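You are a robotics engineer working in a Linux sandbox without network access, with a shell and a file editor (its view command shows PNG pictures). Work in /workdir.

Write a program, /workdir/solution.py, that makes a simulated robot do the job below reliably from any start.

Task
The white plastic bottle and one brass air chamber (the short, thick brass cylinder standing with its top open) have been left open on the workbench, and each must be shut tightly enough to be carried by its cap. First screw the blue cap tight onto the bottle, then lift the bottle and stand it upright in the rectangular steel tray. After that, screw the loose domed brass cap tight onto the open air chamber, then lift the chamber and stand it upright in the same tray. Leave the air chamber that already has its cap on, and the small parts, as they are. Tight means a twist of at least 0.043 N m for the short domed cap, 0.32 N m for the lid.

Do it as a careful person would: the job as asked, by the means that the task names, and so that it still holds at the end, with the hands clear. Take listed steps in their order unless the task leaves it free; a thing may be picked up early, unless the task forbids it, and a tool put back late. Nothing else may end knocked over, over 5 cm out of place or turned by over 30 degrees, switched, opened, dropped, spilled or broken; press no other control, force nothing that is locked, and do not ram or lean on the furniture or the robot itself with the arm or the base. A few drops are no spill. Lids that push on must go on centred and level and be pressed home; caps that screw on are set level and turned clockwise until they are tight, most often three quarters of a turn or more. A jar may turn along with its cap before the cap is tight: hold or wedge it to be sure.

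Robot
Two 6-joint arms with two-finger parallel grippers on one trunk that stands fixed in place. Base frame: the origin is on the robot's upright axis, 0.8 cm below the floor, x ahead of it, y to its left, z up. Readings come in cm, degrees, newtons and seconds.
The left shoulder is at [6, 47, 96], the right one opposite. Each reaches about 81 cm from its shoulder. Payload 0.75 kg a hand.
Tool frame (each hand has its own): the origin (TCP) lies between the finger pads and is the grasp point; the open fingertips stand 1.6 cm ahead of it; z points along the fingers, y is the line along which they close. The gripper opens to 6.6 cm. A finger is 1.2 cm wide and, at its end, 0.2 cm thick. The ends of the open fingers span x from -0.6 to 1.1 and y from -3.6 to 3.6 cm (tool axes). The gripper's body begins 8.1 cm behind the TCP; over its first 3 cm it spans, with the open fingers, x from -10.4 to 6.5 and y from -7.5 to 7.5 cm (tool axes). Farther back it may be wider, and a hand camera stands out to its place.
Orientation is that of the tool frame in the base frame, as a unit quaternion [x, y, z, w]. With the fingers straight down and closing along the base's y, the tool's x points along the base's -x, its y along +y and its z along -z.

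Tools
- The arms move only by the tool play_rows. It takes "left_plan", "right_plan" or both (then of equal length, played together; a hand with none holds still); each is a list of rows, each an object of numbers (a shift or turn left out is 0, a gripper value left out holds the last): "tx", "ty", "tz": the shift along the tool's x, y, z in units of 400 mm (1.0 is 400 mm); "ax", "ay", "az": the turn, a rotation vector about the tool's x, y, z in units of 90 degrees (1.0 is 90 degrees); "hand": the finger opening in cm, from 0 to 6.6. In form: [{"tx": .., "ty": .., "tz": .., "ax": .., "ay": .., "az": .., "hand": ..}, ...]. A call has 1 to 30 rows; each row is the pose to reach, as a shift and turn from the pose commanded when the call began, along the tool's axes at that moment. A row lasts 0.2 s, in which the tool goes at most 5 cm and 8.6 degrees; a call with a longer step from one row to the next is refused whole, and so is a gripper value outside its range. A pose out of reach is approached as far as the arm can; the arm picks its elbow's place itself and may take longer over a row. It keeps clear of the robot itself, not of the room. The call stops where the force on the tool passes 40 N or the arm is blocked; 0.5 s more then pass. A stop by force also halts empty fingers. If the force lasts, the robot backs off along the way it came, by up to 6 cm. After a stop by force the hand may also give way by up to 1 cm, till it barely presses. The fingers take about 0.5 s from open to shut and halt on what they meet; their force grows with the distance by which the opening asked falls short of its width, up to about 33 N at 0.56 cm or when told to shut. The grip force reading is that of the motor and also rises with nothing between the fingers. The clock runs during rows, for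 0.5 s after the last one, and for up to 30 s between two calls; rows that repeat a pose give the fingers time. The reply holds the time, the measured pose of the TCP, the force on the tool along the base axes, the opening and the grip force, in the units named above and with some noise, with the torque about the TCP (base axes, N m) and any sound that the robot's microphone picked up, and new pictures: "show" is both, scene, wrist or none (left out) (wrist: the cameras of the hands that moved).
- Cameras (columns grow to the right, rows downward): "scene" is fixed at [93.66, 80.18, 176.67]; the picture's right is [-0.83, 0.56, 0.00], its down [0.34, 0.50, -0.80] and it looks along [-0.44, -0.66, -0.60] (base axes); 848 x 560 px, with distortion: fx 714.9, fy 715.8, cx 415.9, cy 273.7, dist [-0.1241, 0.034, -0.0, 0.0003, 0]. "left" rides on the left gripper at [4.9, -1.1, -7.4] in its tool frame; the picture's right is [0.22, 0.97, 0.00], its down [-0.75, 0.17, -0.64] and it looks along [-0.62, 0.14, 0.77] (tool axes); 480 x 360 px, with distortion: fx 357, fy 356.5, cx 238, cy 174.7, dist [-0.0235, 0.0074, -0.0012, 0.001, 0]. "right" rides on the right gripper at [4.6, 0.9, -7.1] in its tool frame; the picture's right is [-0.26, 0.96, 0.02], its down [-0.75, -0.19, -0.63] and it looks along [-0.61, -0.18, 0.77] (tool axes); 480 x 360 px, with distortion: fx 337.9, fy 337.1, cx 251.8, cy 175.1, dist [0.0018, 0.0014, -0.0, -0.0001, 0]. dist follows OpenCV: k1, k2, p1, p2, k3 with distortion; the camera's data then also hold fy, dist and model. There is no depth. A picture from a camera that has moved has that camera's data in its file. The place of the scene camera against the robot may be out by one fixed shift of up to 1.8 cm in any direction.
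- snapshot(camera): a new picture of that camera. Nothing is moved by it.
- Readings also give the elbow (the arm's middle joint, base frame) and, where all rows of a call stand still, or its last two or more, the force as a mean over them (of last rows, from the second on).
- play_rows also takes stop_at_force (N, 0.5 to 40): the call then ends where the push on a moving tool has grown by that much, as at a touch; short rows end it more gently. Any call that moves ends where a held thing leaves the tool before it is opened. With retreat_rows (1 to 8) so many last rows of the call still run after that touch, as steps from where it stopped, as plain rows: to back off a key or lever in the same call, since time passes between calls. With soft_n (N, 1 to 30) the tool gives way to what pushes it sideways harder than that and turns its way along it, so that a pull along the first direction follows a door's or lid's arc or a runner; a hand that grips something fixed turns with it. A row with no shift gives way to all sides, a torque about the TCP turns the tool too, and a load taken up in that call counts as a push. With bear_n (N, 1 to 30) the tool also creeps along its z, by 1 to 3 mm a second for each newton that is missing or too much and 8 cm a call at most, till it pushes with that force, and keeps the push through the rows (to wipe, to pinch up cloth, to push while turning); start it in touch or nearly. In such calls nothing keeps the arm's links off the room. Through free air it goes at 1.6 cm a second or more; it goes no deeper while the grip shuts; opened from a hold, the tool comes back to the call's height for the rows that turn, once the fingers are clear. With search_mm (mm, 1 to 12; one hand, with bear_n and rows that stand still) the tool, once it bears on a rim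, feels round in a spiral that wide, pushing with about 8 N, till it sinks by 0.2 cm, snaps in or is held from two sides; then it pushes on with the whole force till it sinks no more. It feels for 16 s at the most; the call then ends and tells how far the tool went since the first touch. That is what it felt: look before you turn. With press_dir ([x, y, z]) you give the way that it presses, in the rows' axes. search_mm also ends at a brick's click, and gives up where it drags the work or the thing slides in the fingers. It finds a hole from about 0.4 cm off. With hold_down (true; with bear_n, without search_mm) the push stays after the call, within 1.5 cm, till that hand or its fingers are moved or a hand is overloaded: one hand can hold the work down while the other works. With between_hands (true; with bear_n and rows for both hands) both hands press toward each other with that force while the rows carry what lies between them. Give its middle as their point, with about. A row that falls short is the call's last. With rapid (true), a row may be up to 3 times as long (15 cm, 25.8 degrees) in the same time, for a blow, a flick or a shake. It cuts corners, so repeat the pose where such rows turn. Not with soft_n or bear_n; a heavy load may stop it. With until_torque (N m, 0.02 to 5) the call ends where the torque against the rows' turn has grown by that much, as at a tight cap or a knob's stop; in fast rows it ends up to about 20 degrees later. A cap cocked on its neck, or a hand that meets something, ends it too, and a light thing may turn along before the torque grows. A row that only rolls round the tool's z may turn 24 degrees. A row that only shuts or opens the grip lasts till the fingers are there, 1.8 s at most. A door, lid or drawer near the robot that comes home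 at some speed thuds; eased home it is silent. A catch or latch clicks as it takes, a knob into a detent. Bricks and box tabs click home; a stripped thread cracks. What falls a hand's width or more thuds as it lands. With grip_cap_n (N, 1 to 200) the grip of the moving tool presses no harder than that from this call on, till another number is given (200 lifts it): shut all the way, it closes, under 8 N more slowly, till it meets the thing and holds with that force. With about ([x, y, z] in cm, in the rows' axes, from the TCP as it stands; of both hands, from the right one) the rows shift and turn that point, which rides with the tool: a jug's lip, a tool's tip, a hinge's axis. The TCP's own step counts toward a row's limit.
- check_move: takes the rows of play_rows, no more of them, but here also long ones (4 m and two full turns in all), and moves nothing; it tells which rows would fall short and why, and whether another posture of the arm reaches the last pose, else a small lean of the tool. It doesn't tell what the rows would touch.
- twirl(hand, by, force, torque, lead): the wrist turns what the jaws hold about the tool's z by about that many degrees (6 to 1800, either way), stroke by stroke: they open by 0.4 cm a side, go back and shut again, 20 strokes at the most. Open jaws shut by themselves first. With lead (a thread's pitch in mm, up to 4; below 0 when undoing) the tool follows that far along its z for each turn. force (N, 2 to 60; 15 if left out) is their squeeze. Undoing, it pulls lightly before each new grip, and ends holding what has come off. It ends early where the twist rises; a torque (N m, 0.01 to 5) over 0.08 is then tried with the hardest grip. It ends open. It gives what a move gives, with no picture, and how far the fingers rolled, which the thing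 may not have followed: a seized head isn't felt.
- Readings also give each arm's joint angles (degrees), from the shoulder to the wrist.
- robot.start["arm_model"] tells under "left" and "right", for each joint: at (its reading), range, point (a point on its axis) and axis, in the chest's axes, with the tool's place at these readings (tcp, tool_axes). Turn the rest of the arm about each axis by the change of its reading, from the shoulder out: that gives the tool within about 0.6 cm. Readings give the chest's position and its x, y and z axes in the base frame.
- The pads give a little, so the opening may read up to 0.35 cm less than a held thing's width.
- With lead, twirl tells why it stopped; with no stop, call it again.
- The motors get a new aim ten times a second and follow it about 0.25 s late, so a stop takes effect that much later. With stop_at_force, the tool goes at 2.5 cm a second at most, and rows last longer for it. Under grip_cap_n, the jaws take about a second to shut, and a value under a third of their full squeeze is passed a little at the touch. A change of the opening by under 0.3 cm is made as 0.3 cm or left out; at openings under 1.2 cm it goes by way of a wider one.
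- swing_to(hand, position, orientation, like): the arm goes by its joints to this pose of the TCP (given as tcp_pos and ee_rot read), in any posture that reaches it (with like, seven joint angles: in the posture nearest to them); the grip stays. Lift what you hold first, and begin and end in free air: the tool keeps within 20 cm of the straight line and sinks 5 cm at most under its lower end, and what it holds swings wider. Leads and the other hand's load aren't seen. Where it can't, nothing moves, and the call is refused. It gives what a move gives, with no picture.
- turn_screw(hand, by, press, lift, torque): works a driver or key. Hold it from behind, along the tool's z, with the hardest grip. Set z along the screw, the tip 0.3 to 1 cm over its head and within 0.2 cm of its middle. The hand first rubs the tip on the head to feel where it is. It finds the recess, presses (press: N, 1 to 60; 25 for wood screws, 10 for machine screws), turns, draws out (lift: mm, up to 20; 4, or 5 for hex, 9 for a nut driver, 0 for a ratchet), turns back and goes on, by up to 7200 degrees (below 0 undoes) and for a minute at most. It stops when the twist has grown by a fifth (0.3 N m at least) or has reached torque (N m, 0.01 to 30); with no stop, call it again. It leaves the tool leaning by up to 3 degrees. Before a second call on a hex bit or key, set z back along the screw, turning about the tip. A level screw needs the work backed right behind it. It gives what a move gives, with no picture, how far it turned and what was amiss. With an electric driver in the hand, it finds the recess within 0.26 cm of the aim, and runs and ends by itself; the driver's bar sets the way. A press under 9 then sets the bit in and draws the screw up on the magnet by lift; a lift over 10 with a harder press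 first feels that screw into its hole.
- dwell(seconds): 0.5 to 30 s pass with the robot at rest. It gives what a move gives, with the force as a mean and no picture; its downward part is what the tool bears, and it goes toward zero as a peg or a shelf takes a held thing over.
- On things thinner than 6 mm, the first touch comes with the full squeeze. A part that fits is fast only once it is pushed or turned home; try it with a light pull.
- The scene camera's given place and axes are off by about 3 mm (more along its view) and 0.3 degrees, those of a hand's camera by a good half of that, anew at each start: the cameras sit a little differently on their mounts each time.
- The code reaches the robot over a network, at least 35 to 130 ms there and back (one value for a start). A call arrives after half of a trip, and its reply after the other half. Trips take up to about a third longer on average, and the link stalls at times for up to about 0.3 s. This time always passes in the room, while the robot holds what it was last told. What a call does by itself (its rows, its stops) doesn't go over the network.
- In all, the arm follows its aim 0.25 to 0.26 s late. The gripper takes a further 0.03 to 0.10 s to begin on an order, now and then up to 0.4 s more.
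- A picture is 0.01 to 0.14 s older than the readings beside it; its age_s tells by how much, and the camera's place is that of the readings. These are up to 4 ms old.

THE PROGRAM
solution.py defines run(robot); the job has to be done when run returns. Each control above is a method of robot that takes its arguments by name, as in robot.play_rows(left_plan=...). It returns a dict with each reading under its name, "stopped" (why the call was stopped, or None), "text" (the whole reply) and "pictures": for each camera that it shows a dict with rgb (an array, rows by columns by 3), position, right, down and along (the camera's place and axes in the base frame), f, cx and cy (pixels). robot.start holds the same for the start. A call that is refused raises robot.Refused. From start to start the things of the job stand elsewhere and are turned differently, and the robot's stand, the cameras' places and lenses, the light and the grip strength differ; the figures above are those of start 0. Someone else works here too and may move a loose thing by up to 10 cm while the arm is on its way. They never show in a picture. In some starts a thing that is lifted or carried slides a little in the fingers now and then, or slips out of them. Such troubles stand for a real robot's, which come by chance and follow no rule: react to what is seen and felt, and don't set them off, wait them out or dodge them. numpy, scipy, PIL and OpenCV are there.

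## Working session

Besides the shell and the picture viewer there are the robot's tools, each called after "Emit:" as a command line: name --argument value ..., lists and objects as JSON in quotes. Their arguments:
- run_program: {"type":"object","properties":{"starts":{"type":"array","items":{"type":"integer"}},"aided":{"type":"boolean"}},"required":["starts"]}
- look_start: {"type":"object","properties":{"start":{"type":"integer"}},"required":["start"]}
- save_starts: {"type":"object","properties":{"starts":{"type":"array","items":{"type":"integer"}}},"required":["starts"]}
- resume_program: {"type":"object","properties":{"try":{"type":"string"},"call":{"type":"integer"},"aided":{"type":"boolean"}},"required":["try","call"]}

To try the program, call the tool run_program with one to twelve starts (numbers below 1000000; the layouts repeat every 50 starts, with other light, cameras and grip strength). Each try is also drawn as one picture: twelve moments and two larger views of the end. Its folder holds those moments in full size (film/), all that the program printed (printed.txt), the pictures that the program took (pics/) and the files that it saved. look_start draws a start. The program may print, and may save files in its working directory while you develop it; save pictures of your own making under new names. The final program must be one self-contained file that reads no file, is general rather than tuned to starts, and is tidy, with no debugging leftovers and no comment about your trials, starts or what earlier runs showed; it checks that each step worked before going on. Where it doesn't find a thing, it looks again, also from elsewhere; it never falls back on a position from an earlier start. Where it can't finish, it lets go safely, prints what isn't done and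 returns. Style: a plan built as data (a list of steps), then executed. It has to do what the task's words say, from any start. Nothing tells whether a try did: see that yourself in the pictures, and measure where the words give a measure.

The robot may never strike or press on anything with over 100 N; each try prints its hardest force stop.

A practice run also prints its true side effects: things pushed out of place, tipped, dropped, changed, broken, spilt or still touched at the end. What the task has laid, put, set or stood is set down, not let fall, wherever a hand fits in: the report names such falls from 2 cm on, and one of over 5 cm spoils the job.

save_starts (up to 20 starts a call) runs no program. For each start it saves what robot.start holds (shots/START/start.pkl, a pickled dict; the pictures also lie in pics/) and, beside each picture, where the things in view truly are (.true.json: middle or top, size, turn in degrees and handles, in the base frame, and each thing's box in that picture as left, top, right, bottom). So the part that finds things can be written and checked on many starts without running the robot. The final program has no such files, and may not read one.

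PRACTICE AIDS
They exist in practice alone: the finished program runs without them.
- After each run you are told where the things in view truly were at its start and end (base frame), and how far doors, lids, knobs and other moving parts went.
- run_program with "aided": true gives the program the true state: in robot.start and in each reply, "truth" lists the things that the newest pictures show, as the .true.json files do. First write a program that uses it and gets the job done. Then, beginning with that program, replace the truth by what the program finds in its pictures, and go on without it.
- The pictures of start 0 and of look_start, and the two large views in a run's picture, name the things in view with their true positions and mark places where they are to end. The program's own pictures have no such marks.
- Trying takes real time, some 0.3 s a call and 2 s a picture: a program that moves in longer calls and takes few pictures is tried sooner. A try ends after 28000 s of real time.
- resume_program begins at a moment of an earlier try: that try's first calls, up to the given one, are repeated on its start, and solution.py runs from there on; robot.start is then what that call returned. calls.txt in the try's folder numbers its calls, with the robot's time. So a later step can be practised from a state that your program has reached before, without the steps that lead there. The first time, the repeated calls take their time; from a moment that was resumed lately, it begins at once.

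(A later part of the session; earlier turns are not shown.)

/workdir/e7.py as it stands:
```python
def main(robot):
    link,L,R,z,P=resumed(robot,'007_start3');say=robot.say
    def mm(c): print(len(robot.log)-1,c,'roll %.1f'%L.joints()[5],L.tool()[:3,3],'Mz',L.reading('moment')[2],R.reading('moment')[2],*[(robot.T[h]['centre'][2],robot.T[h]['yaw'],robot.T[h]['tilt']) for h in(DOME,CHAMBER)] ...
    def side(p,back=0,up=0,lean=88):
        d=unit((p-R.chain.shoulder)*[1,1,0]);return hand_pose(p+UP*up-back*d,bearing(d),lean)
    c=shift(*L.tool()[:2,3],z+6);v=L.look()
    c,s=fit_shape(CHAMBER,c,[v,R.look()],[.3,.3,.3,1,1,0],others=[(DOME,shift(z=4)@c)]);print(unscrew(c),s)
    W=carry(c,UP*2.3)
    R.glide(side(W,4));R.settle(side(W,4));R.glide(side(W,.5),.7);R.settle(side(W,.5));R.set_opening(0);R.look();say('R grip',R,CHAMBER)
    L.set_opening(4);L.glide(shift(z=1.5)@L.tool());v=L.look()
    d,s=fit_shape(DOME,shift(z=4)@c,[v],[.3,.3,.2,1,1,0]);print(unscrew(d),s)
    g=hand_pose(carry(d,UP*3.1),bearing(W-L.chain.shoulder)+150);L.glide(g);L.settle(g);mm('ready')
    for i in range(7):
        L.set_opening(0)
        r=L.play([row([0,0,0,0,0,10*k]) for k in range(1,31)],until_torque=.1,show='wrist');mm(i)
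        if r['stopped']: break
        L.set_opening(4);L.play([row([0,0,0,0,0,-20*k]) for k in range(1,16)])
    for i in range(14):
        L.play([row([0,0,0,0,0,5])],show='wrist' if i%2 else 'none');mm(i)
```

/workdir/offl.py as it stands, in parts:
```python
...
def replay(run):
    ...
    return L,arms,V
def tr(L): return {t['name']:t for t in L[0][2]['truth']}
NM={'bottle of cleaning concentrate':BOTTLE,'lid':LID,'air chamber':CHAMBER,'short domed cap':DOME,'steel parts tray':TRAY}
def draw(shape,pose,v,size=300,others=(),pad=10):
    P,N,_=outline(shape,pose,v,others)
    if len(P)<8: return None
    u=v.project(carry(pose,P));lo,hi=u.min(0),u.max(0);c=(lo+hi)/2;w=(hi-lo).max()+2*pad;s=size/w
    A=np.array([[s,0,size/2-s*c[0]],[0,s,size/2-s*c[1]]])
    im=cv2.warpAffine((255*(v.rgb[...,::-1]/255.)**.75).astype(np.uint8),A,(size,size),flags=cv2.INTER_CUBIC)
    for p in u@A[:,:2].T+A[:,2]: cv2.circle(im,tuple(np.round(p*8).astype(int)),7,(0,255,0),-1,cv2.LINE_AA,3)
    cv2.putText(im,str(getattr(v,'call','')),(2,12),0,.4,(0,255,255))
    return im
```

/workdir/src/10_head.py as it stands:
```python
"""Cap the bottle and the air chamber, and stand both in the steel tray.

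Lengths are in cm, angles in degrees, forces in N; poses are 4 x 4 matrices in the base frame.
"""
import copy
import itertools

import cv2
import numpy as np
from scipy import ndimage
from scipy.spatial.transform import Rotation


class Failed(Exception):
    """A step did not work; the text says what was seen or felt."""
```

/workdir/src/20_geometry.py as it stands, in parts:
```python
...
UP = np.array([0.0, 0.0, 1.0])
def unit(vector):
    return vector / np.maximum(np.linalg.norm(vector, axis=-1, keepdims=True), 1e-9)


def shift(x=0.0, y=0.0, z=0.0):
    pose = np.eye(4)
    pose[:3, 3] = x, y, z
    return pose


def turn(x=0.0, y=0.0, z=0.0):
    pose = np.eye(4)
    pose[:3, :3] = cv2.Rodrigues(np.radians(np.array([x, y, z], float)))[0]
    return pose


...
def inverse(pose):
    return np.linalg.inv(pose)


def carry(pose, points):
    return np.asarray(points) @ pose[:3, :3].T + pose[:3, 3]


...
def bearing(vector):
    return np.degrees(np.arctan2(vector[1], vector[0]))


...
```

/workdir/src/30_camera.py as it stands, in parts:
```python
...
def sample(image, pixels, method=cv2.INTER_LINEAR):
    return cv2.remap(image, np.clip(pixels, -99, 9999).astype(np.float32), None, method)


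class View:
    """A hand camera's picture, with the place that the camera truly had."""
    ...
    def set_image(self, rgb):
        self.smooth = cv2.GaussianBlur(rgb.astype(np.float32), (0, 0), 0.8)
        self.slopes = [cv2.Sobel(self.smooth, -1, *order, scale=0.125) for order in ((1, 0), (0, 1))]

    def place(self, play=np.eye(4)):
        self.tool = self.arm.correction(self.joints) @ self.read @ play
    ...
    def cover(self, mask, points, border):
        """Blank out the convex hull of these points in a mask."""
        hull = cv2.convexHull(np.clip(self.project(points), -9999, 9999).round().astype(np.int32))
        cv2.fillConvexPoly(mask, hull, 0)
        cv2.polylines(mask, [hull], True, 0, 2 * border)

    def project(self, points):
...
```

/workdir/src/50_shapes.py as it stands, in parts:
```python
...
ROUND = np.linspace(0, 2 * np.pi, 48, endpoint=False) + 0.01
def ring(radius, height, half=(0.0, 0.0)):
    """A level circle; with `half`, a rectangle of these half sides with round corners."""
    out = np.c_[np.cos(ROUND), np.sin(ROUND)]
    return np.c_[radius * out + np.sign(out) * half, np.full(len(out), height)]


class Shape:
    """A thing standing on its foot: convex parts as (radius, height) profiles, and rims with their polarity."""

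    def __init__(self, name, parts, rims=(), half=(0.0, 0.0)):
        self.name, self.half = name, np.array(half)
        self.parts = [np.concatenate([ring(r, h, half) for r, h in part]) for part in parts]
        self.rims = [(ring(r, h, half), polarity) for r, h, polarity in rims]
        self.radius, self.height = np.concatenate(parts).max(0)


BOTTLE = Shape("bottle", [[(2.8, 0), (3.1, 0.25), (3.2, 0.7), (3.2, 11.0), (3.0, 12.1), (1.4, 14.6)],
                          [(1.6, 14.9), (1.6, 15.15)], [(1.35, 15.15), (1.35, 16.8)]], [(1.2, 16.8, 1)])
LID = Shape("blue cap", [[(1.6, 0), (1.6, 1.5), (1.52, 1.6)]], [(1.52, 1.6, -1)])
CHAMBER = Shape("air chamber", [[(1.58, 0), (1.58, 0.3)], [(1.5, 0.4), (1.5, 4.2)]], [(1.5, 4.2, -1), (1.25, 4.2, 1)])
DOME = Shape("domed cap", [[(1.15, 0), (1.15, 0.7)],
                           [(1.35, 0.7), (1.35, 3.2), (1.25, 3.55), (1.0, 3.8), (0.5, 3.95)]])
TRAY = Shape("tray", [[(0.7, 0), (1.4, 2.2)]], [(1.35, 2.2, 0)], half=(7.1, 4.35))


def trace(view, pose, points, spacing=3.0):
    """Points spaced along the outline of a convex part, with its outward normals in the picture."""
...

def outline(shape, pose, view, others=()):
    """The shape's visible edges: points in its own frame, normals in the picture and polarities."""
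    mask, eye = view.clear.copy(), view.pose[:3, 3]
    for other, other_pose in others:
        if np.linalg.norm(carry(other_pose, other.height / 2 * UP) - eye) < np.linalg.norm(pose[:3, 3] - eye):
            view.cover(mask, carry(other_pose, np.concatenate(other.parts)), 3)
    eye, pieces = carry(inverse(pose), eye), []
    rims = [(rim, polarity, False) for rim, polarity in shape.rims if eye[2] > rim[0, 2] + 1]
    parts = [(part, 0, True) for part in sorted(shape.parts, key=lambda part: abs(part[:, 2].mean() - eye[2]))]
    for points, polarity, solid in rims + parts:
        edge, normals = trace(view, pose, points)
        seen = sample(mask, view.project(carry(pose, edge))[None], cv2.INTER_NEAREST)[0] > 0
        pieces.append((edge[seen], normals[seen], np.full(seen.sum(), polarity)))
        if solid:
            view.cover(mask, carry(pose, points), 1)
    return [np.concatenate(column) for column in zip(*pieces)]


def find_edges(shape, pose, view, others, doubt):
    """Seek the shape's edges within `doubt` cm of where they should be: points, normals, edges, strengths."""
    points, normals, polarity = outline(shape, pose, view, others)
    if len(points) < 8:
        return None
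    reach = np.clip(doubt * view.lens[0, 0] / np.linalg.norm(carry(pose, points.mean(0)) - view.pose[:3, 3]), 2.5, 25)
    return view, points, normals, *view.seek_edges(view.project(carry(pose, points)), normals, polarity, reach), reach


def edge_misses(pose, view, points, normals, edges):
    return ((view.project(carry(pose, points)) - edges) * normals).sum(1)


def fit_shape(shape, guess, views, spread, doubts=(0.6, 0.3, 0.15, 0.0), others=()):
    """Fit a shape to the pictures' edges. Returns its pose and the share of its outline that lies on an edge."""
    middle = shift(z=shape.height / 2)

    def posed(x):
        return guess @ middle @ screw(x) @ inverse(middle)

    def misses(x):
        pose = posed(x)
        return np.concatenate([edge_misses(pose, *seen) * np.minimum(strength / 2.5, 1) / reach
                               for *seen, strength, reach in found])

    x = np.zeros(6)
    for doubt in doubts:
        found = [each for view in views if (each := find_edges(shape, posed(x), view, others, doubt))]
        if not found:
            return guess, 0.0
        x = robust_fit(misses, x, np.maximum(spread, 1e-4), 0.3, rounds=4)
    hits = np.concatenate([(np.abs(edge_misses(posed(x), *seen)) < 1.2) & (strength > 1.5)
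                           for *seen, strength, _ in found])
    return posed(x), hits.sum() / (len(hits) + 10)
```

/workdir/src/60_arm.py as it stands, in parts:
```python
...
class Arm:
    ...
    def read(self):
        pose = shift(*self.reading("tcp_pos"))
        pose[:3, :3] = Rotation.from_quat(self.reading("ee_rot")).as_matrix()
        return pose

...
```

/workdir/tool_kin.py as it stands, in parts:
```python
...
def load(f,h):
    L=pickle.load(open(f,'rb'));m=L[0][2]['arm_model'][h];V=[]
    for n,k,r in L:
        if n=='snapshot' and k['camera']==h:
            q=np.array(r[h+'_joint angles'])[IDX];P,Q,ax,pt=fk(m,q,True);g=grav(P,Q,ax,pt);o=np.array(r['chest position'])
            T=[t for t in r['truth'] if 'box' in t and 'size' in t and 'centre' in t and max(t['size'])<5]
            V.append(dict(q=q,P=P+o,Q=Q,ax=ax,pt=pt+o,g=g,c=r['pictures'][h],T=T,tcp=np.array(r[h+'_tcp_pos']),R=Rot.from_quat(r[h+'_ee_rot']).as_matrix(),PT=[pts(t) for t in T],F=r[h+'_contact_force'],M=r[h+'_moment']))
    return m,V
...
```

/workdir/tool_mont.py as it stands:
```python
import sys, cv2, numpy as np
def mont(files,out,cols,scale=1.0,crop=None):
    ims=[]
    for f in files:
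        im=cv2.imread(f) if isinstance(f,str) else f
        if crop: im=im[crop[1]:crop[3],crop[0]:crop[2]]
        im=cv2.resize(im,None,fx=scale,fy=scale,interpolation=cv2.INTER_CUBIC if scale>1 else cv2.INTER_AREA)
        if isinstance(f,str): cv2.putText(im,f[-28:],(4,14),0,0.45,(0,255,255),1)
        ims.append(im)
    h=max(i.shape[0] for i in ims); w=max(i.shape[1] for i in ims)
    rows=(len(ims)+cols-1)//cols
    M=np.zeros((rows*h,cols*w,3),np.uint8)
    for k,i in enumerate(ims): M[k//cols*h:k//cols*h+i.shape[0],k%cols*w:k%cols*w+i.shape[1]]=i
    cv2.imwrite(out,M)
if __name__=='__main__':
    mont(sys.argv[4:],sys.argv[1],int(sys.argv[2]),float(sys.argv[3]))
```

View /workdir/v/a.png

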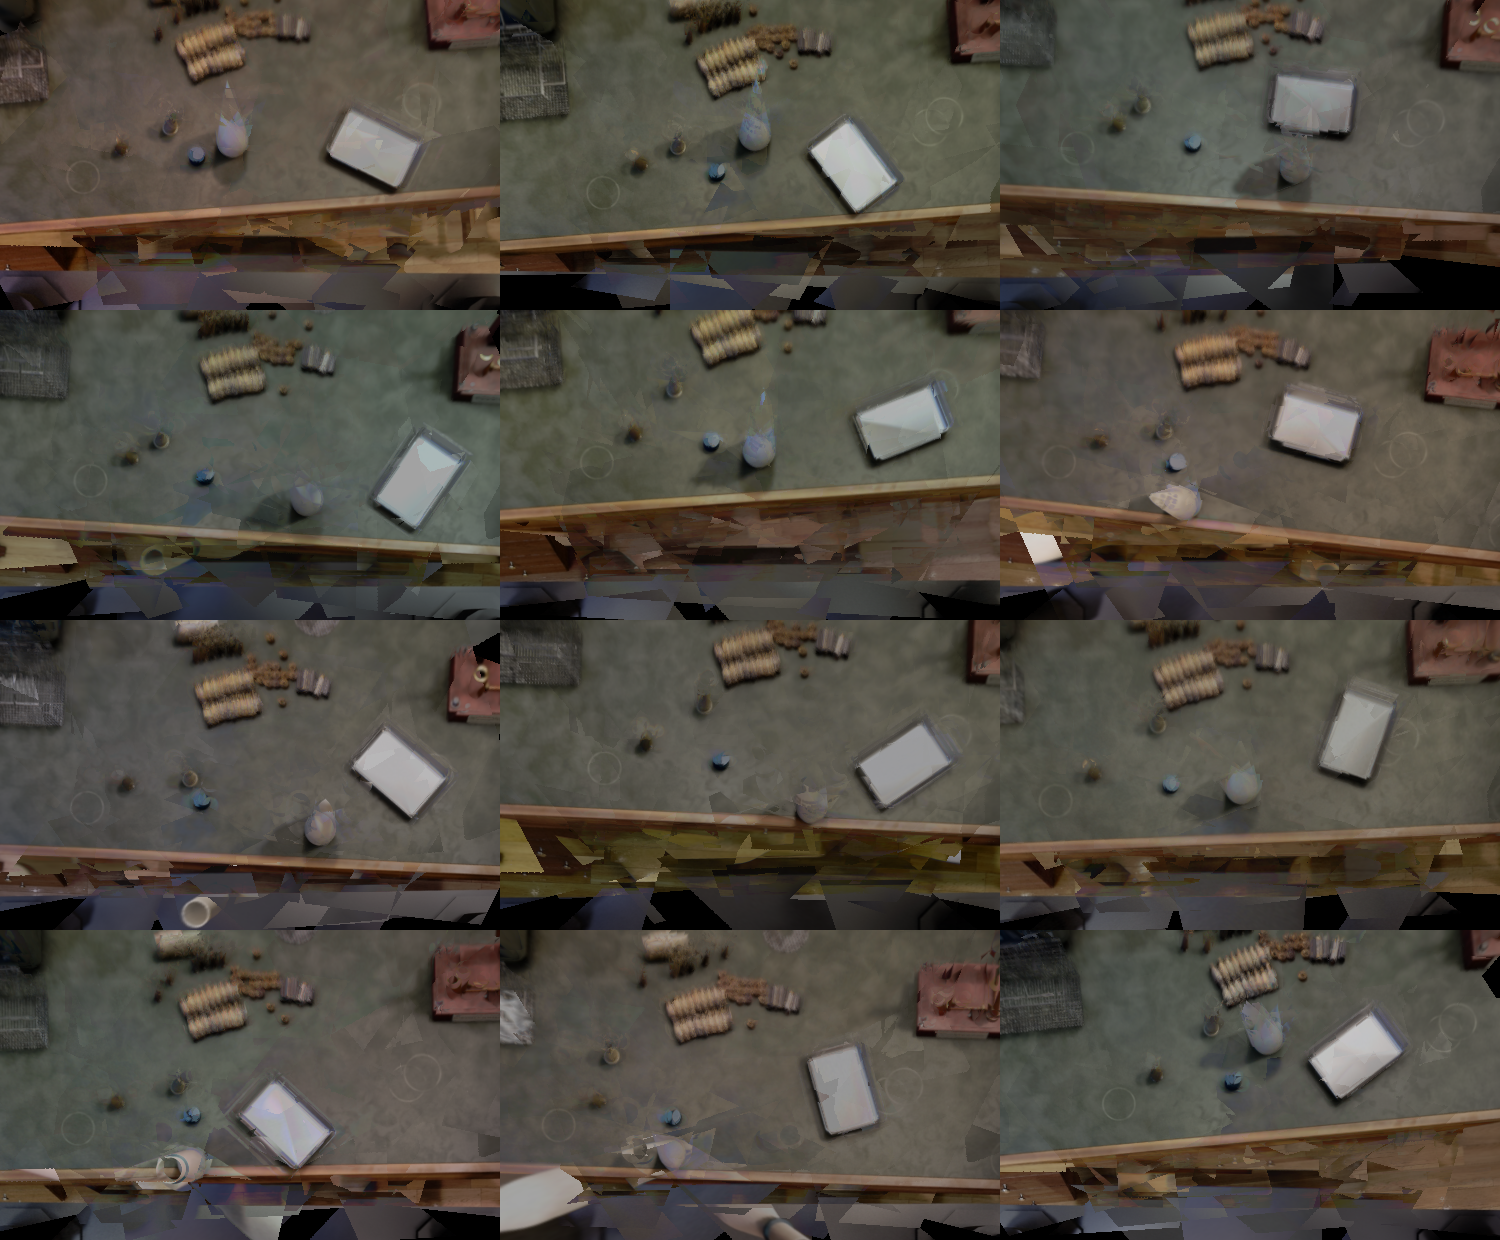

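```bash
cd /workdir && export OMP_NUM_THREADS=1 OPENBLAS_NUM_THREADS=1 && cat > src/55_find.py <<'EOF'
# ---------------------------------------------------------------- finding things on the bench

REACHABLE = np.array([(14.0, -54.0), (74.0, 54.0)])  # corners of the area that the hands can work in
SLANTS = 12


def grid(low, high, step, height):
    x, y = np.meshgrid(np.arange(low[0], high[0], step), np.arange(low[1], high[1], step), indexing="ij")
    return np.dstack([x, y, np.full(x.shape, height)])


def edge_maps(view):
    """For each slant, a picture of how much an edge of that slant stands out from its surroundings."""
    gx, gy = view.slopes
    xx, xy, yy = (gx * gx).mean(2), (gx * gy).mean(2), (gy * gy).mean(2)
    maps = []
    for angle in np.arange(SLANTS) * np.pi / SLANTS:
        across = np.clip(xx * np.cos(angle) ** 2 + xy * np.sin(2 * angle) + yy * np.sin(angle) ** 2, 0, xx + yy)
        edges = np.clip((np.sqrt(across) - 1.5 * np.sqrt(xx + yy - across) - 0.7) / 2.5, 0, 1).astype(np.float32)
        edges = cv2.dilate(edges * view.clear, np.ones((5, 5)))
        maps.append((cv2.blur(edges, (3, 3)) - cv2.blur(edges, (41, 41))) * view.clear)
    return np.array(maps)


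def likely_places(shape, stances, views, level, count=5, step=0.5, tile=24):
    """Slide the shape over the bench in each stance; returns the poses where its outline meets most edges."""
    cells = grid(*REACHABLE, step, level)
    votes, weights = np.zeros((2, len(stances)) + cells.shape[:2])
    for view in views:
        if view.edge_maps is None:
            view.edge_maps = edge_maps(view)
        seen = sample(view.clear, view.project(cells + shape.height / 2 * UP), cv2.INTER_NEAREST)
        for i, j in itertools.product(*(range(0, size, tile) for size in seen.shape)):
            patch = np.s_[i:i + tile, j:j + tile]
            for k, stance in enumerate(stances if seen[patch].any() else []):
                points, normals, _ = outline(shape, shift(*cells[patch][seen[patch] > 0].mean(0)) @ stance, view, None)
                chosen = np.linspace(0, len(points), 40, endpoint=False).astype(int)
                slants = np.round(bearing(normals[chosen].T) * SLANTS / 180).astype(int) % SLANTS
                pixels = view.project(cells[patch][:, :, None] + carry(stance, points[chosen]))
                x, y = np.moveaxis(np.clip(pixels + 0.5, 0, np.array(view.clear.shape[::-1]) - 1).astype(int), -1, 0)
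                votes[k][patch] += view.edge_maps[slants, y, x].mean(2) * seen[patch]
                weights[k][patch] += view.clear[y, x].mean(2) * seen[patch]
    score = votes / (weights + 0.3 + 0.1 * len(views))
    best = score.max(0)
    peaks = np.argsort(-best * (best == ndimage.maximum_filter(best, 5)), axis=None)[:count]
    return [shift(*cells[i, j]) @ stances[score[:, i, j].argmax()] for i, j in zip(*np.unravel_index(peaks, best.shape))],best


EOF
python3 - <<'EOF'
s=open('src/50_shapes.py').read()
old=s[s.index('def outline'):s.index('def find_edges')]
new='''def hidden_by(view, solid, pixels, border):
    """Which of these pixels lie within the picture of a convex solid."""
    corners = cv2.convexHull(view.project(solid).astype(np.float32))[:, 0]
    outward = unit(np.roll(corners, -1, axis=0) - corners)[:, ::-1] * [1, -1]
    return (pixels @ outward.T - (corners * outward).sum(1)).max(1) < border


def outline(shape, pose, view, mask):
    """The shape's edges that face the camera and lie in the mask: points, normals in the picture, polarities."""
    eye, pieces, nearer = carry(inverse(pose), view.pose[:3, 3]), [], []
    rims = [(rim, polarity, False) for rim, polarity in shape.rims if eye[2] > rim[0, 2] + 1]
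    parts = [(part, 0, True) for part in sorted(shape.parts, key=lambda part: abs(part[:, 2].mean() - eye[2]))]
    for points, polarity, solid in rims + parts:
        edge, normals = trace(view, pose, points)
        pixels = view.project(carry(pose, edge))
        seen = np.ones(len(edge), bool) if mask is None else sample(mask, pixels[None], cv2.INTER_NEAREST)[0] > 0
        for part in nearer:
            seen &= ~hidden_by(view, part, pixels, 1.5)
        pieces.append((edge[seen], normals[seen], np.full(seen.sum(), polarity)))
        if solid:
            nearer.append(carry(pose, points))
    return [np.concatenate(column) for column in zip(*pieces)]


def unobstructed(view, point, others):
    """The view's mask without the other things that are nearer than this point."""
    mask, eye = view.clear.copy(), view.pose[:3, 3]
    for shape, pose in others:
        if np.linalg.norm(carry(pose, shape.height / 2 * UP) - eye) < np.linalg.norm(point - eye):
            for part in shape.parts:
                view.cover(mask, carry(pose, part), 3)
    return mask


'''
s=s.replace(old,new)
s=s.replace('def find_edges(shape, pose, view, others, doubt)','def find_edges(shape, pose, view, mask, doubt)').replace('outline(shape, pose, view, others)','outline(shape, pose, view, mask)')
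s=s.replace('''    x = np.zeros(6)
''','''    x, masks = np.zeros(6), [unobstructed(view, (guess @ middle)[:3, 3], others) for view in views]
''').replace('[each for view in views if (each := find_edges(shape, posed(x), view, others, doubt))]','[each for seen in zip(views, masks) if (each := find_edges(shape, posed(x), *seen, doubt))]')
open('src/50_shapes.py','w').write(s)
s=open('src/30_camera.py').read()
s=s.replace("for order in ((1, 0), (0, 1))]\n","for order in ((1, 0), (0, 1))]\n        self.edge_maps = None\n")
open('src/30_camera.py','w').write(s)
s=open('offl.py').read()
s=s.replace("outline(shape,pose,v,others)","outline(shape,pose,v,unobstructed(v,carry(pose,shape.height/2*UP),others))")
open('offl.py','w').write(s)
EOF
cat > t_det.py <<'EOF'
from offl import *
for run in sys.argv[1:]:
    z,V,T=pickle.load(open(f'runs/{run}/cal.pkl','rb'));o=[]
    for v in V: v.edge_maps=None
    for n,sh in NM.items():
        t=time.time();st=[turn(z=a) for a in range(0,180,10)] if sh is TRAY else [np.eye(4)]
        C,best=likely_places(sh,st,V,z,count=3,**(dict(step=1.,tile=20) if sh is TRAY else {}));t1=time.time()-t
        pk=np.sort((best*(best==ndimage.maximum_filter(best,5))).ravel())[::-1]
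        r=[]
        for c,k in zip(C,pk):
            p,s=fit_shape(sh,c,V,[.7,.7,.2,0,0,6*(sh is TRAY)],doubts=(.5,.2,0));d=np.linalg.norm(p[:2,3]-T[n]['centre'][:2])
            r.append('%2d/%2d%s'%(100*k,100*s,'*' if d<.8 else ' '))
        o.append(n[:3]+' '+' '.join(r)+'%2.0fs'%t1)
    print(run[9:],*o,sep=' | ')
EOF
(python3 t_det.py 014_start{1,4,6,8,10,14} > v/c1.txt &  python3 t_det.py 014_start{17,20,22,23,26,35} > v/c2.txt; wait); cat v/c1.txt v/c2.txt
```

```text
1 | bot 39/86*  9/21   9/31  1s | lid 47/85* 30/42  24/37  1s | air 36/77  28/22  18/36  1s | sho 34/59  33/54  29/47  1s | ste 23/69* 14/38  14/23  4s
4 | bot 34/91*  9/32   9/25  1s | lid 53/90* 30/44  23/20  1s | air 38/84* 27/29  20/43  1s | sho 36/69* 34/55  32/43  1s | ste 24/75* 13/37  12/27  4s
6 | bot 35/80* 13/35  11/31  1s | lid 55/92* 31/20  27/40  1s | air 43/71* 37/23  19/39  1s | sho 39/67* 39/53  32/39  1s | ste 21/59  15/44  14/30  4s
8 | bot 40/86*  8/21   8/25  1s | lid 51/87* 29/41  25/40  1s | air 40/83* 28/22  16/38  1s | sho 37/71* 35/58  27/39  1s | ste 21/75* 14/36  12/36  3s
10 | bot 34/83  13/21  12/22  1s | lid 48/84* 31/25  26/46  1s | air 40/74* 38/29  17/46  1s | sho 40/67* 37/57  31/39  1s | ste 28/69  16/46  15/45  4s
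17 | bot 38/82*  9/26   8/38  1s | lid 49/88* 32/37  25/43  1s | air 43/88* 26/26  17/45  1s | sho 39/58  38/68* 29/41  1s | ste 25/78  14/36  14/42  3s
20 | bot 38/70*  9/35   8/23  1s | lid 49/78* 27/25  26/38  1s | air 37/77* 34/26  18/43  1s | sho 37/65* 36/66  29/35  1s | ste 23/67* 14/40  13/52  3s
22 | bot 34/75* 12/39  10/24  1s | lid 44/82* 23/58  23/20  1s | air 33/74* 25/19  17/38  1s | sho 33/62* 33/58  29/43  1s | ste 25/73* 13/36  12/32  3sTraceback (most recent call last):
  File "/workdir/t_det.py", line 11, in <module>
    p,s=fit_shape(sh,c,V,[.7,.7,.2,0,0,6*(sh is TRAY)],doubts=(.5,.2,0));d=np.linalg.norm(p[:2,3]-T[n]['centre'][:2])
                                                                                                  ~^^^
KeyError: 'steel parts tray'
Traceback (most recent call last):
  File "/workdir/t_det.py", line 11, in <module>
    p,s=fit_shape(sh,c,V,[.7,.7,.2,0,0,6*(sh is TRAY)],doubts=(.5,.2,0));d=np.linalg.norm(p[:2,3]-T[n]['centre'][:2])
                                                                                                  ~^^^
KeyError: 'steel parts tray'
```

```bash
cd /workdir && export OMP_NUM_THREADS=1 OPENBLAS_NUM_THREADS=1 && cat >> offl.py <<'EOF'
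def replay2(run,state):
    z,P,A,model=pickle.load(open(f'/workdir/runs/{state}/state.pkl','rb'))
    L=pickle.load(open(f'/workdir/runs/{run}/log.pkl','rb'));_,arms,_=replay(state);link=arms['left'].link;V=[]
    for a,v in zip(arms.values(),A): a.offsets,a.sag,a.mount_error,a.mount=v
    for i,(n,k,r) in enumerate(L):
        link.readings.update(r)
        for h,p in (r.get('pictures') or {}).items():
            if h in arms and i:
                v=View(arms[h],dict(p,rgb=cv2.imdecode(np.frombuffer(p['rgb'],np.uint8),1)));v.call=i;v.truth=r.get('truth');V.append(v)
    return z,P,V
EOF
cat > t_prof.py <<'EOF'
from offl import *
sets=[]
for s in(1,4,6,8,10,17,20,22):
    z,V,T=pickle.load(open(f'runs/014_start{s}/cal.pkl','rb'))
    g=shift(*T['short domed cap']['centre'][:2],z);V=[v for v in V if np.linalg.norm(v.pose[:3,3]-g[:3,3])<45]
    sets.append([fit_shape(DOME,g,V,[1,1,.2,0,0,0],(1,.6,.3,0))[0],V,np.array([.3,.3,.06,1e-3,1e-3,1e-3])])
z,P,V=replay2('010_start3','007_start3');V=[v for v in V if v.arm.side=='left'][1:3]
sets.append([fit_shape(DOME,P['domed cap'],V,[1,1,.1,0,0,0])[0],V,np.array([.3,.3,.1,.3,.3,1e-3])])
def mk(p):
    rs,hs,r,h0,H,n=p;a=np.radians([0,22,45,65,80])
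    return Shape('d',[[(rs,0),(rs,hs)],[(r,hs)]+[(r*np.cos(t)**n,h0+(H-h0)*np.sin(t)**n) for t in a]])
p=np.array([1.15,.7,1.35,3.0,3.95,1.]);x=np.r_[p,np.zeros(3*len(sets))];c=x.copy()
def pts(sh,v,pose):
    # keep each outline point as a mix of profile vertices
    return outline(sh,pose,v,v.clear)
from scipy.optimize import minimize
def score(p,refit=False):
    sh=mk(p);o=[]
    for S in sets:
        if refit: S[0]=fit_shape(sh,S[0],S[1],S[2],(0,))[0]
        e=[]
        for v in S[1]:
            f=find_edges(sh,S[0],v,v.clear,0)
            if f: e.append(np.exp(-.5*(edge_misses(S[0],*f[:4])/.7)**2)*np.minimum(f[4]/3,1))
        o.append(np.concatenate(e).mean())
    return -(np.mean(o[:-1])+o[-1])/2
for it in range(3):
    b=score(p,True)
    for rep in range(2):
      for i,d in enumerate([.03,.06,.015,.08,.03,.06]):
        for sg in(1,-1):
            q=p.copy();q[i]+=sg*d;s=score(q)
            if s<b: p,b=q,s;break
    print(p,b)
sh=mk(p);print([(round(np.hypot(*a[0,:2]),2),round(a[0,2],2)) for a in sh.parts[1].reshape(-1,48,3)])
mont([im for S in sets[-1:]+sets[:1] for v in S[1][:3] if (im:=draw(sh,S[0],v)) is not None],'v/a.png',5)
EOF
python3 t_prof.py
```

```text
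[1.18 0.7  1.35 3.16 4.01 0.88] -0.5695642007443887
[1.18 0.7  1.35 3.16 4.04 0.88] -0.5873734674933154
[1.18 0.7  1.35 3.16 4.04 0.88] -0.5937890593218826
[(np.float64(1.35), np.float64(0.7)), (np.float64(1.35), np.float64(3.16)), (np.float64(1.26), np.float64(3.53)), (np.float64(1.0), np.float64(3.81)), (np.float64(0.63), np.float64(3.97)), (np.float64(0.29), np.float64(4.03))]
```

View /workdir/v/a.png

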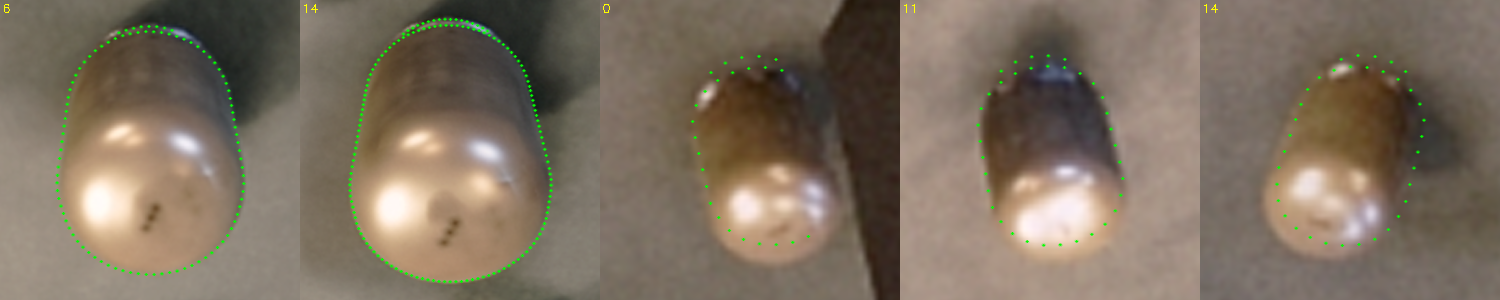

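```bash
cd /workdir && export OMP_NUM_THREADS=1 OPENBLAS_NUM_THREADS=1 && python3 - <<'EOF'
s=open('src/50_shapes.py').read()
s=s.replace('''[[(1.15, 0), (1.15, 0.7)],
                           [(1.35, 0.7), (1.35, 3.2), (1.25, 3.55), (1.0, 3.8), (0.5, 3.95)]]''','''[[(1.18, 0), (1.18, 0.65)],
                           [(1.35, 0.65), (1.35, 3.1), (1.26, 3.5), (1.0, 3.77), (0.45, 3.96)]]''')
open('src/50_shapes.py','w').write(s)
s=open('offl.py').read()
s=s.replace("def tr(L): return {t['name']:t for t in L[0][2]['truth']}","def tr(L): return {t['name']:t for l in L[::-1] for t in l[2].get('truth') or []}")
open('offl.py','w').write(s)
EOF
cat > t_chk.py <<'EOF'
from offl import *
for run in sys.argv[1:]:
    z,V,T=pickle.load(open(f'runs/{run}/cal.pkl','rb'));o=[];T=tr(pickle.load(open(f'runs/{run}/log.pkl','rb')))
    for v in V: v.edge_maps=None
    for n,sh in NM.items():
        g=shift(*T[n]['centre'][:2],z)@turn(z=T[n]['yaw']*(sh is TRAY))
        p,s=max((fit_shape(sh,shift(dx,dy)@g,V,[1,1,.4,0,0,6*(sh is TRAY)],doubts=(.6,.3,.15,0)) for dx,dy in((0,0),(-.7,0),(.7,0))),key=lambda a:a[1])
        o.append(n[:3]+' %5.2f %5.2f %5.2f %2d'%(*(p[:3,3]-g[:3,3]),100*s))
    print('%-8s'%run[9:],*o,V[0].arm.offsets.round(1),V[1].arm.offsets.round(1),sep='|')
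EOF
(python3 t_chk.py 014_start{1,4,6,8,10,14} > v/c1.txt &  python3 t_chk.py 014_start{17,20,22,23,26,35} > v/c2.txt; wait); cat v/c1.txt v/c2.txt
```

```text
1       |bot  0.54 -0.46  0.02 86|lid  0.55 -0.52 -0.04 85|air  0.65 -0.56  0.02 77|sho  0.72 -0.54 -0.10 62|ste  0.32 -0.11 -0.15 71|[-1.2  0.1  0.   2.3 -0.9 -0.8]|[ 1.   0.2 -0.5 -4.6 -2.1 -3.6]
4       |bot  0.24 -0.60 -0.00 91|lid  0.29 -0.54 -0.08 90|air  0.45 -0.56  0.03 84|sho  0.56 -0.51 -0.09 66|ste  0.02 -0.44 -0.02 78|[-1.1 -0.  -0.3  0.1  1.5  2.3]|[-0.9  0.1  0.5 -0.3 -3.4  2.4]
6       |bot  0.34  0.43  0.03 80|lid  0.02  0.58 -0.10 92|air -0.17  0.72  0.04 72|sho -0.73  0.35 -0.04 41|ste  0.36  0.56 -0.20 58|[ 1.2  0.1 -0.2 -1.  -2.3 -2.2]|[ 0.6 -0.2  0.1  0.9  1.5 -3.5]
8       |bot -0.13  0.24  0.06 86|lid -0.19  0.09 -0.07 87|air -0.23  0.13  0.02 83|sho -0.14  0.03 -0.12 72|ste -0.09  0.18 -0.27 80|[-1.5 -0.2 -0.8  4.4  1.7 -0.8]|[-0.  -0.   0.   0.   0.4 -6.2]
10      |bot  0.79 -0.26  0.07 83|lid  0.71 -0.18 -0.05 84|air  0.77 -0.11  0.07 75|sho  0.66 -0.11 -0.06 68|ste  0.78 -0.33 -0.12 81|[ 1.3 -0.  -0.4 -4.1 -1.9  4. ]|[ 0.1  0.1  0.3 -0.5 -2.1  1.8]
14      |bot -0.02  0.22  0.13 79|lid  0.01  0.27 -0.09 63|air -0.01  0.26  0.05 74|sho  0.06  0.31 -0.16 62|ste -0.15  0.09  0.15 66|[-0.3 -0.   0.1  1.4 -0.3 -0.9]|[-0.7  0.2 -0.2  2.6  0.1  0.7]
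17      |bot  0.57  0.53  0.07 82|lid  0.25  0.52 -0.05 88|air  0.13  0.57  0.05 88|sho  0.03  0.57 -0.10 67|ste  0.85  0.49 -0.06 79|[ 0.3  0.  -0.5  1.9 -2.5 -2.8]|[0.5 0.  0.2 0.7 0.8 0.1]
20      |bot  0.32 -0.17  0.06 70|lid -0.06  0.05 -0.04 78|air -0.09  0.12  0.09 77|sho -0.24  0.19  0.06 71|ste  0.35 -0.06 -0.25 71|[ 1.4  0.3  0.5 -3.4 -1.8  1.2]|[ 1.2 -0.  -0.2 -1.9  2.  -0.9]
22      |bot  0.08 -0.02 -0.08 76|lid -0.06 -0.01 -0.15 82|air  0.00  0.01 -0.06 75|sho  0.00  0.09 -0.16 60|ste  0.12 -0.24 -0.31 70|[ 1.8  0.3  0.2 -4.7 -1.  -3.3]|[-0.4  0.4 -0.1  1.6  0.4  0.1]
23      |bot  0.14  0.06 -0.05 81|lid  0.11 -0.13 -0.04 85|air  0.18 -0.16  0.06 83|sho  0.32 -0.11 -0.12 69|ste -0.13 -0.10 -0.20 75|[-1.4  0.  -0.   2.5  1.  -0.4]|[-1.7  0.2 -0.1  3.4 -1.3 -3.6]
26      |bot  0.31  0.22  0.01 73|lid  0.24  0.27 -0.04 72|air  0.24  0.30 -0.02 83|sho  0.25  0.26 -0.09 69|ste  0.38  0.47 -0.13 75|[-1.9  0.   0.1  6.5 -1.4  1. ]|[-0.2  0.2 -0.2  1.4 -0.3  1.6]
35      |bot -0.65 -0.39  0.08 87|lid -0.52 -0.39 -0.02 93|air -0.46 -0.43  0.05 78|sho -0.27 -0.37 -0.08 69|ste -0.80 -0.23  0.00 73|[-1.9 -0.  -0.3  3.   3.9 -0.7]|[-1.1  0.2  0.1  1.2 -0.4 -4.4]
```

```bash
cd /workdir && export OMP_NUM_THREADS=1 OPENBLAS_NUM_THREADS=1 && cat > src/55_find.py <<'EOF'
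# ---------------------------------------------------------------- finding things on the bench

WORK_AREA = np.array([(14.0, -54.0), (74.0, 54.0)])  # corners of what the hands can reach
SLANTS = 12


def grid(low, high, step, height):
    x, y = np.meshgrid(np.arange(low[0], high[0], step), np.arange(low[1], high[1], step), indexing="ij")
    return np.dstack([x, y, np.full(x.shape, height)])


@functools.lru_cache(maxsize=20)
def edge_maps(view):
    """For each slant, a picture of how much an edge of that slant stands out from its surroundings."""
    gx, gy = view.slopes
    xx, xy, yy = (gx * gx).mean(2), (gx * gy).mean(2), (gy * gy).mean(2)
    maps = []
    for angle in np.arange(SLANTS) * np.pi / SLANTS:
        across = np.clip(xx * np.cos(angle) ** 2 + xy * np.sin(2 * angle) + yy * np.sin(angle) ** 2, 0, xx + yy)
        edges = np.clip((np.sqrt(across) - 1.5 * np.sqrt(xx + yy - across) - 0.7) / 2.5, 0, 1).astype(np.float32)
        edges = cv2.dilate(edges * view.clear, np.ones((5, 5)))
        maps.append((cv2.blur(edges, (3, 3)) - cv2.blur(edges, (41, 41))) * view.clear)
    return np.array(maps, np.float16)


def likely_places(shape, stances, cells, views, count, tile=22):
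    """Slide the shape over a grid in each stance; returns the poses where its outline meets the most edges."""
    votes, weights = np.zeros((2, len(stances)) + cells.shape[:2])
    for view in views:
        middles = view.project(cells + shape.height / 2 * stances[0][:3, 2])
        limit = np.array(view.clear.shape[::-1]) - 1
        seen = np.all((middles > -0.1 * limit) & (middles < 1.1 * limit), axis=-1)
        for i, j in itertools.product(*(range(0, size, tile) for size in seen.shape)):
            patch = np.s_[i:i + tile, j:j + tile]
            for k, stance in enumerate(stances if seen[patch].any() else []):
                points, normals, _ = outline(shape, shift(*cells[patch][seen[patch]].mean(0)) @ stance, view, None)
                chosen = np.linspace(0, len(points), 48, endpoint=False).astype(int)
                slants = np.round(bearing(normals[chosen].T) * SLANTS / 180).astype(int) % SLANTS
                pixels = view.project(cells[patch][:, :, None] + carry(stance, points[chosen]))
                x, y = np.moveaxis(np.clip(pixels + 0.5, 0, limit).astype(int), -1, 0)
                votes[k][patch] += edge_maps(view)[slants, y, x].mean(2) * seen[patch]
                weights[k][patch] += view.clear[y, x].mean(2) * seen[patch]
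    score = votes / (weights + 0.3 + 0.1 * len(views))
    best = score.max(0)
    peaks = np.argsort(-best * (best == ndimage.maximum_filter(best, 5)), axis=None)[:count]
    return [shift(*cells[i, j]) @ stances[score[:, i, j].argmax()]
            for i, j in zip(*np.unravel_index(peaks, best.shape))]


def find_nearby(shape, guess, views, others, loose=False):
    """Fit a shape close to where it should be; a `loose` one may also have slid up or down, or tilted."""
    stance = shift(*-guess[:3, 3]) @ guess
    stances = [shift(z=rise) @ stance for rise in (np.arange(-0.9, 1, 0.3) if loose else (-0.2, 0.0, 0.2))]
    cells = grid(guess[:2, 3] - 1.5, guess[:2, 3] + 1.6, 0.15, guess[2, 3])
    tilt = 4.0 if loose else 0.3
    spread = [0.3, 0.3, 0.3 if loose else 0.1, tilt, tilt, 3.0 * shape.half.any()]
    fits = [fit_shape(shape, pose, views, spread, (0.2, 0.1, 0.0), others)
            for pose in [guess] + likely_places(shape, stances, cells, views, 3)]
    return max(fits, key=lambda fit: fit[1] - 0.05 * np.linalg.norm((fit[0] - guess)[:3, 3] * [1, 1, 2]))


def find_anywhere(shape, level, views, others):
    """The best fits of a shape standing on the bench, as (pose, support), the best first."""
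    oblong = shape.half.any()
    stances = [turn(z=yaw) for yaw in (range(0, 180, 10) if oblong else [0])]
    places = likely_places(shape, stances, grid(*WORK_AREA, 1.0 if oblong else 0.4, level), views, 5)
    fits = [fit_shape(shape, pose, views, [0.7, 0.7, 0.15, 0, 0, 6 * oblong], doubts, others)
            for pose in places for doubts in ((0.5, 0.2, 0.0), (0.0, 0.0))]
    return sorted(fits, key=lambda fit: -fit[1])


class Bench:
    """The bench top: its level, its front edge, and the clutter on it apart from the given things."""

    def __init__(self, level, views, things):
        self.level = level
        cells = grid(*WORK_AREA, 0.25, level)
        texture = self.texture(cells, views)
        self.inward, self.edge = self.front_edge(cells, texture, np.array([pose[:3, 3] for _, pose in things]))
        rough = cells[::4, ::4][ndimage.uniform_filter(texture, 5)[::4, ::4] > 0.035]
        for shape, pose in things:
            rough = rough[shape.gap(pose, rough) > 2.0]
        self.clutter = rough[self.depth(rough) > 2.0]

    @staticmethod
    def texture(cells, views):
        """How sharply the shade changes at each cell in most of the views."""
        layers = []
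        for view in views:
            pixels = view.project(cells)
            shade = cv2.GaussianBlur(np.log(sample(view.smooth, pixels) + 15), (0, 0), 0.8)
            slope = np.sqrt(np.square(np.gradient(shade, axis=(0, 1))).sum(0).mean(2))
            layers.append(np.where(cv2.erode(sample(view.clear, pixels), np.ones((5, 5))), slope, np.nan))
        rank = (0.4 * np.isfinite(layers).sum(0, keepdims=True)).astype(int)
        return np.nan_to_num(np.take_along_axis(np.sort(layers, 0), rank, 0)[0])

    @staticmethod
    def front_edge(cells, texture, feet):
        """The innermost long straight line between the robot and the things: its normal and its offset."""
        lines = []
        for yaw in np.arange(-20, 20.1, 0.5):
            inward = turn(z=yaw)[:3, 0]
            bins = np.maximum(cells @ inward * 2, 0).astype(int).ravel()
            strength = np.bincount(bins, np.minimum(texture, 0.1).ravel())[:int(2 * (feet @ inward).min()) + 2]
            lines.append((strength.max(), inward, np.flatnonzero(strength > 0.6 * strength.max())[-1] / 2))
        return max(lines, key=lambda line: line[0])[1:]

    def depth(self, points):
        """How far points lie behind the front edge."""
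        return points @ self.inward - self.edge


EOF
sed -i 's/^import copy$/import copy\nimport functools/' src/10_head.py
python3 - <<'EOF'
s=open('src/50_shapes.py').read()
old=s[s.index('class Shape'):s.index('BOTTLE =')]
new='''class Shape:
    """A thing standing on its foot: convex parts as (radius, height) profiles, and rims with their polarity."""

    def __init__(self, name, profiles, rims=(), half=(0.0, 0.0)):
        self.name, self.profiles, self.half = name, profiles, np.array(half)
        self.parts = [np.concatenate([ring(r, h, half) for r, h in profile]) for profile in profiles]
        self.rims = [(ring(r, h, half), polarity) for r, h, polarity in rims]
        self.radius, self.height = np.concatenate(profiles).max(0)
        rings = np.concatenate(self.parts).reshape(-1, len(ROUND), 3)
        surface = np.linspace(rings, np.roll(rings, 1, axis=1), 16).reshape(-1, 3)
        self.cloud = surface[np.unique(np.round(surface / 1.2), axis=0, return_index=True)[1]]

    def gap(self, pose, points):
        """How far points lie outside the shape's footprint."""
        return np.linalg.norm(np.maximum(np.abs(carry(inverse(pose), points)[..., :2]) - self.half, 0), axis=-1) - self.radius


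'''
s=s.replace(old,new)
s=s.replace('''half=(7.1, 4.35))
''','''half=(7.1, 4.35))
SHUT_BOTTLE = Shape("capped bottle", BOTTLE.profiles[:2] + [np.add(LID.profiles[0], (0, 15.6))], [(1.52, 17.2, -1)])
SHUT_CHAMBER = Shape("capped air chamber", CHAMBER.profiles + [np.add(DOME.profiles[1], (0, 3.6))])
''')
open('src/50_shapes.py','w').write(s)
EOF
cat > t_bench.py <<'EOF'
from offl import *
ims=[]
for run in sys.argv[1:]:
    z,V,T=pickle.load(open(f'runs/{run}/cal.pkl','rb'));T=tr(pickle.load(open(f'runs/{run}/log.pkl','rb')));t=time.time()
    th=[(sh,shift(*T[n]['centre'][:2],z)@turn(z=T[n]['yaw']*(sh is TRAY))) for n,sh in NM.items()]
    b=Bench(z,V,th);cells=grid(*WORK_AREA,.25,z);im=cv2.cvtColor(np.clip(b.texture(cells,V)*2500,0,255).astype(np.uint8),8)
    im[abs(b.depth(cells))<.15]=(0,255,0)
    for p in b.clutter: i,j=((p[:2]-WORK_AREA[0])*4).astype(int);im[i:i+2,j:j+2]=(0,0,255)
    ims.append(im[::-1,::-1].copy())
print(time.time()-t,[len(s.cloud) for s in NM.values()]);mont(ims,'v/a.png',3)
EOF
python3 t_bench.py 014_start{1,4,6,8,10,14,17,20,22,23,26,35}
```

```text
0.23947811126708984 [116, 16, 16, 25, 88]
```

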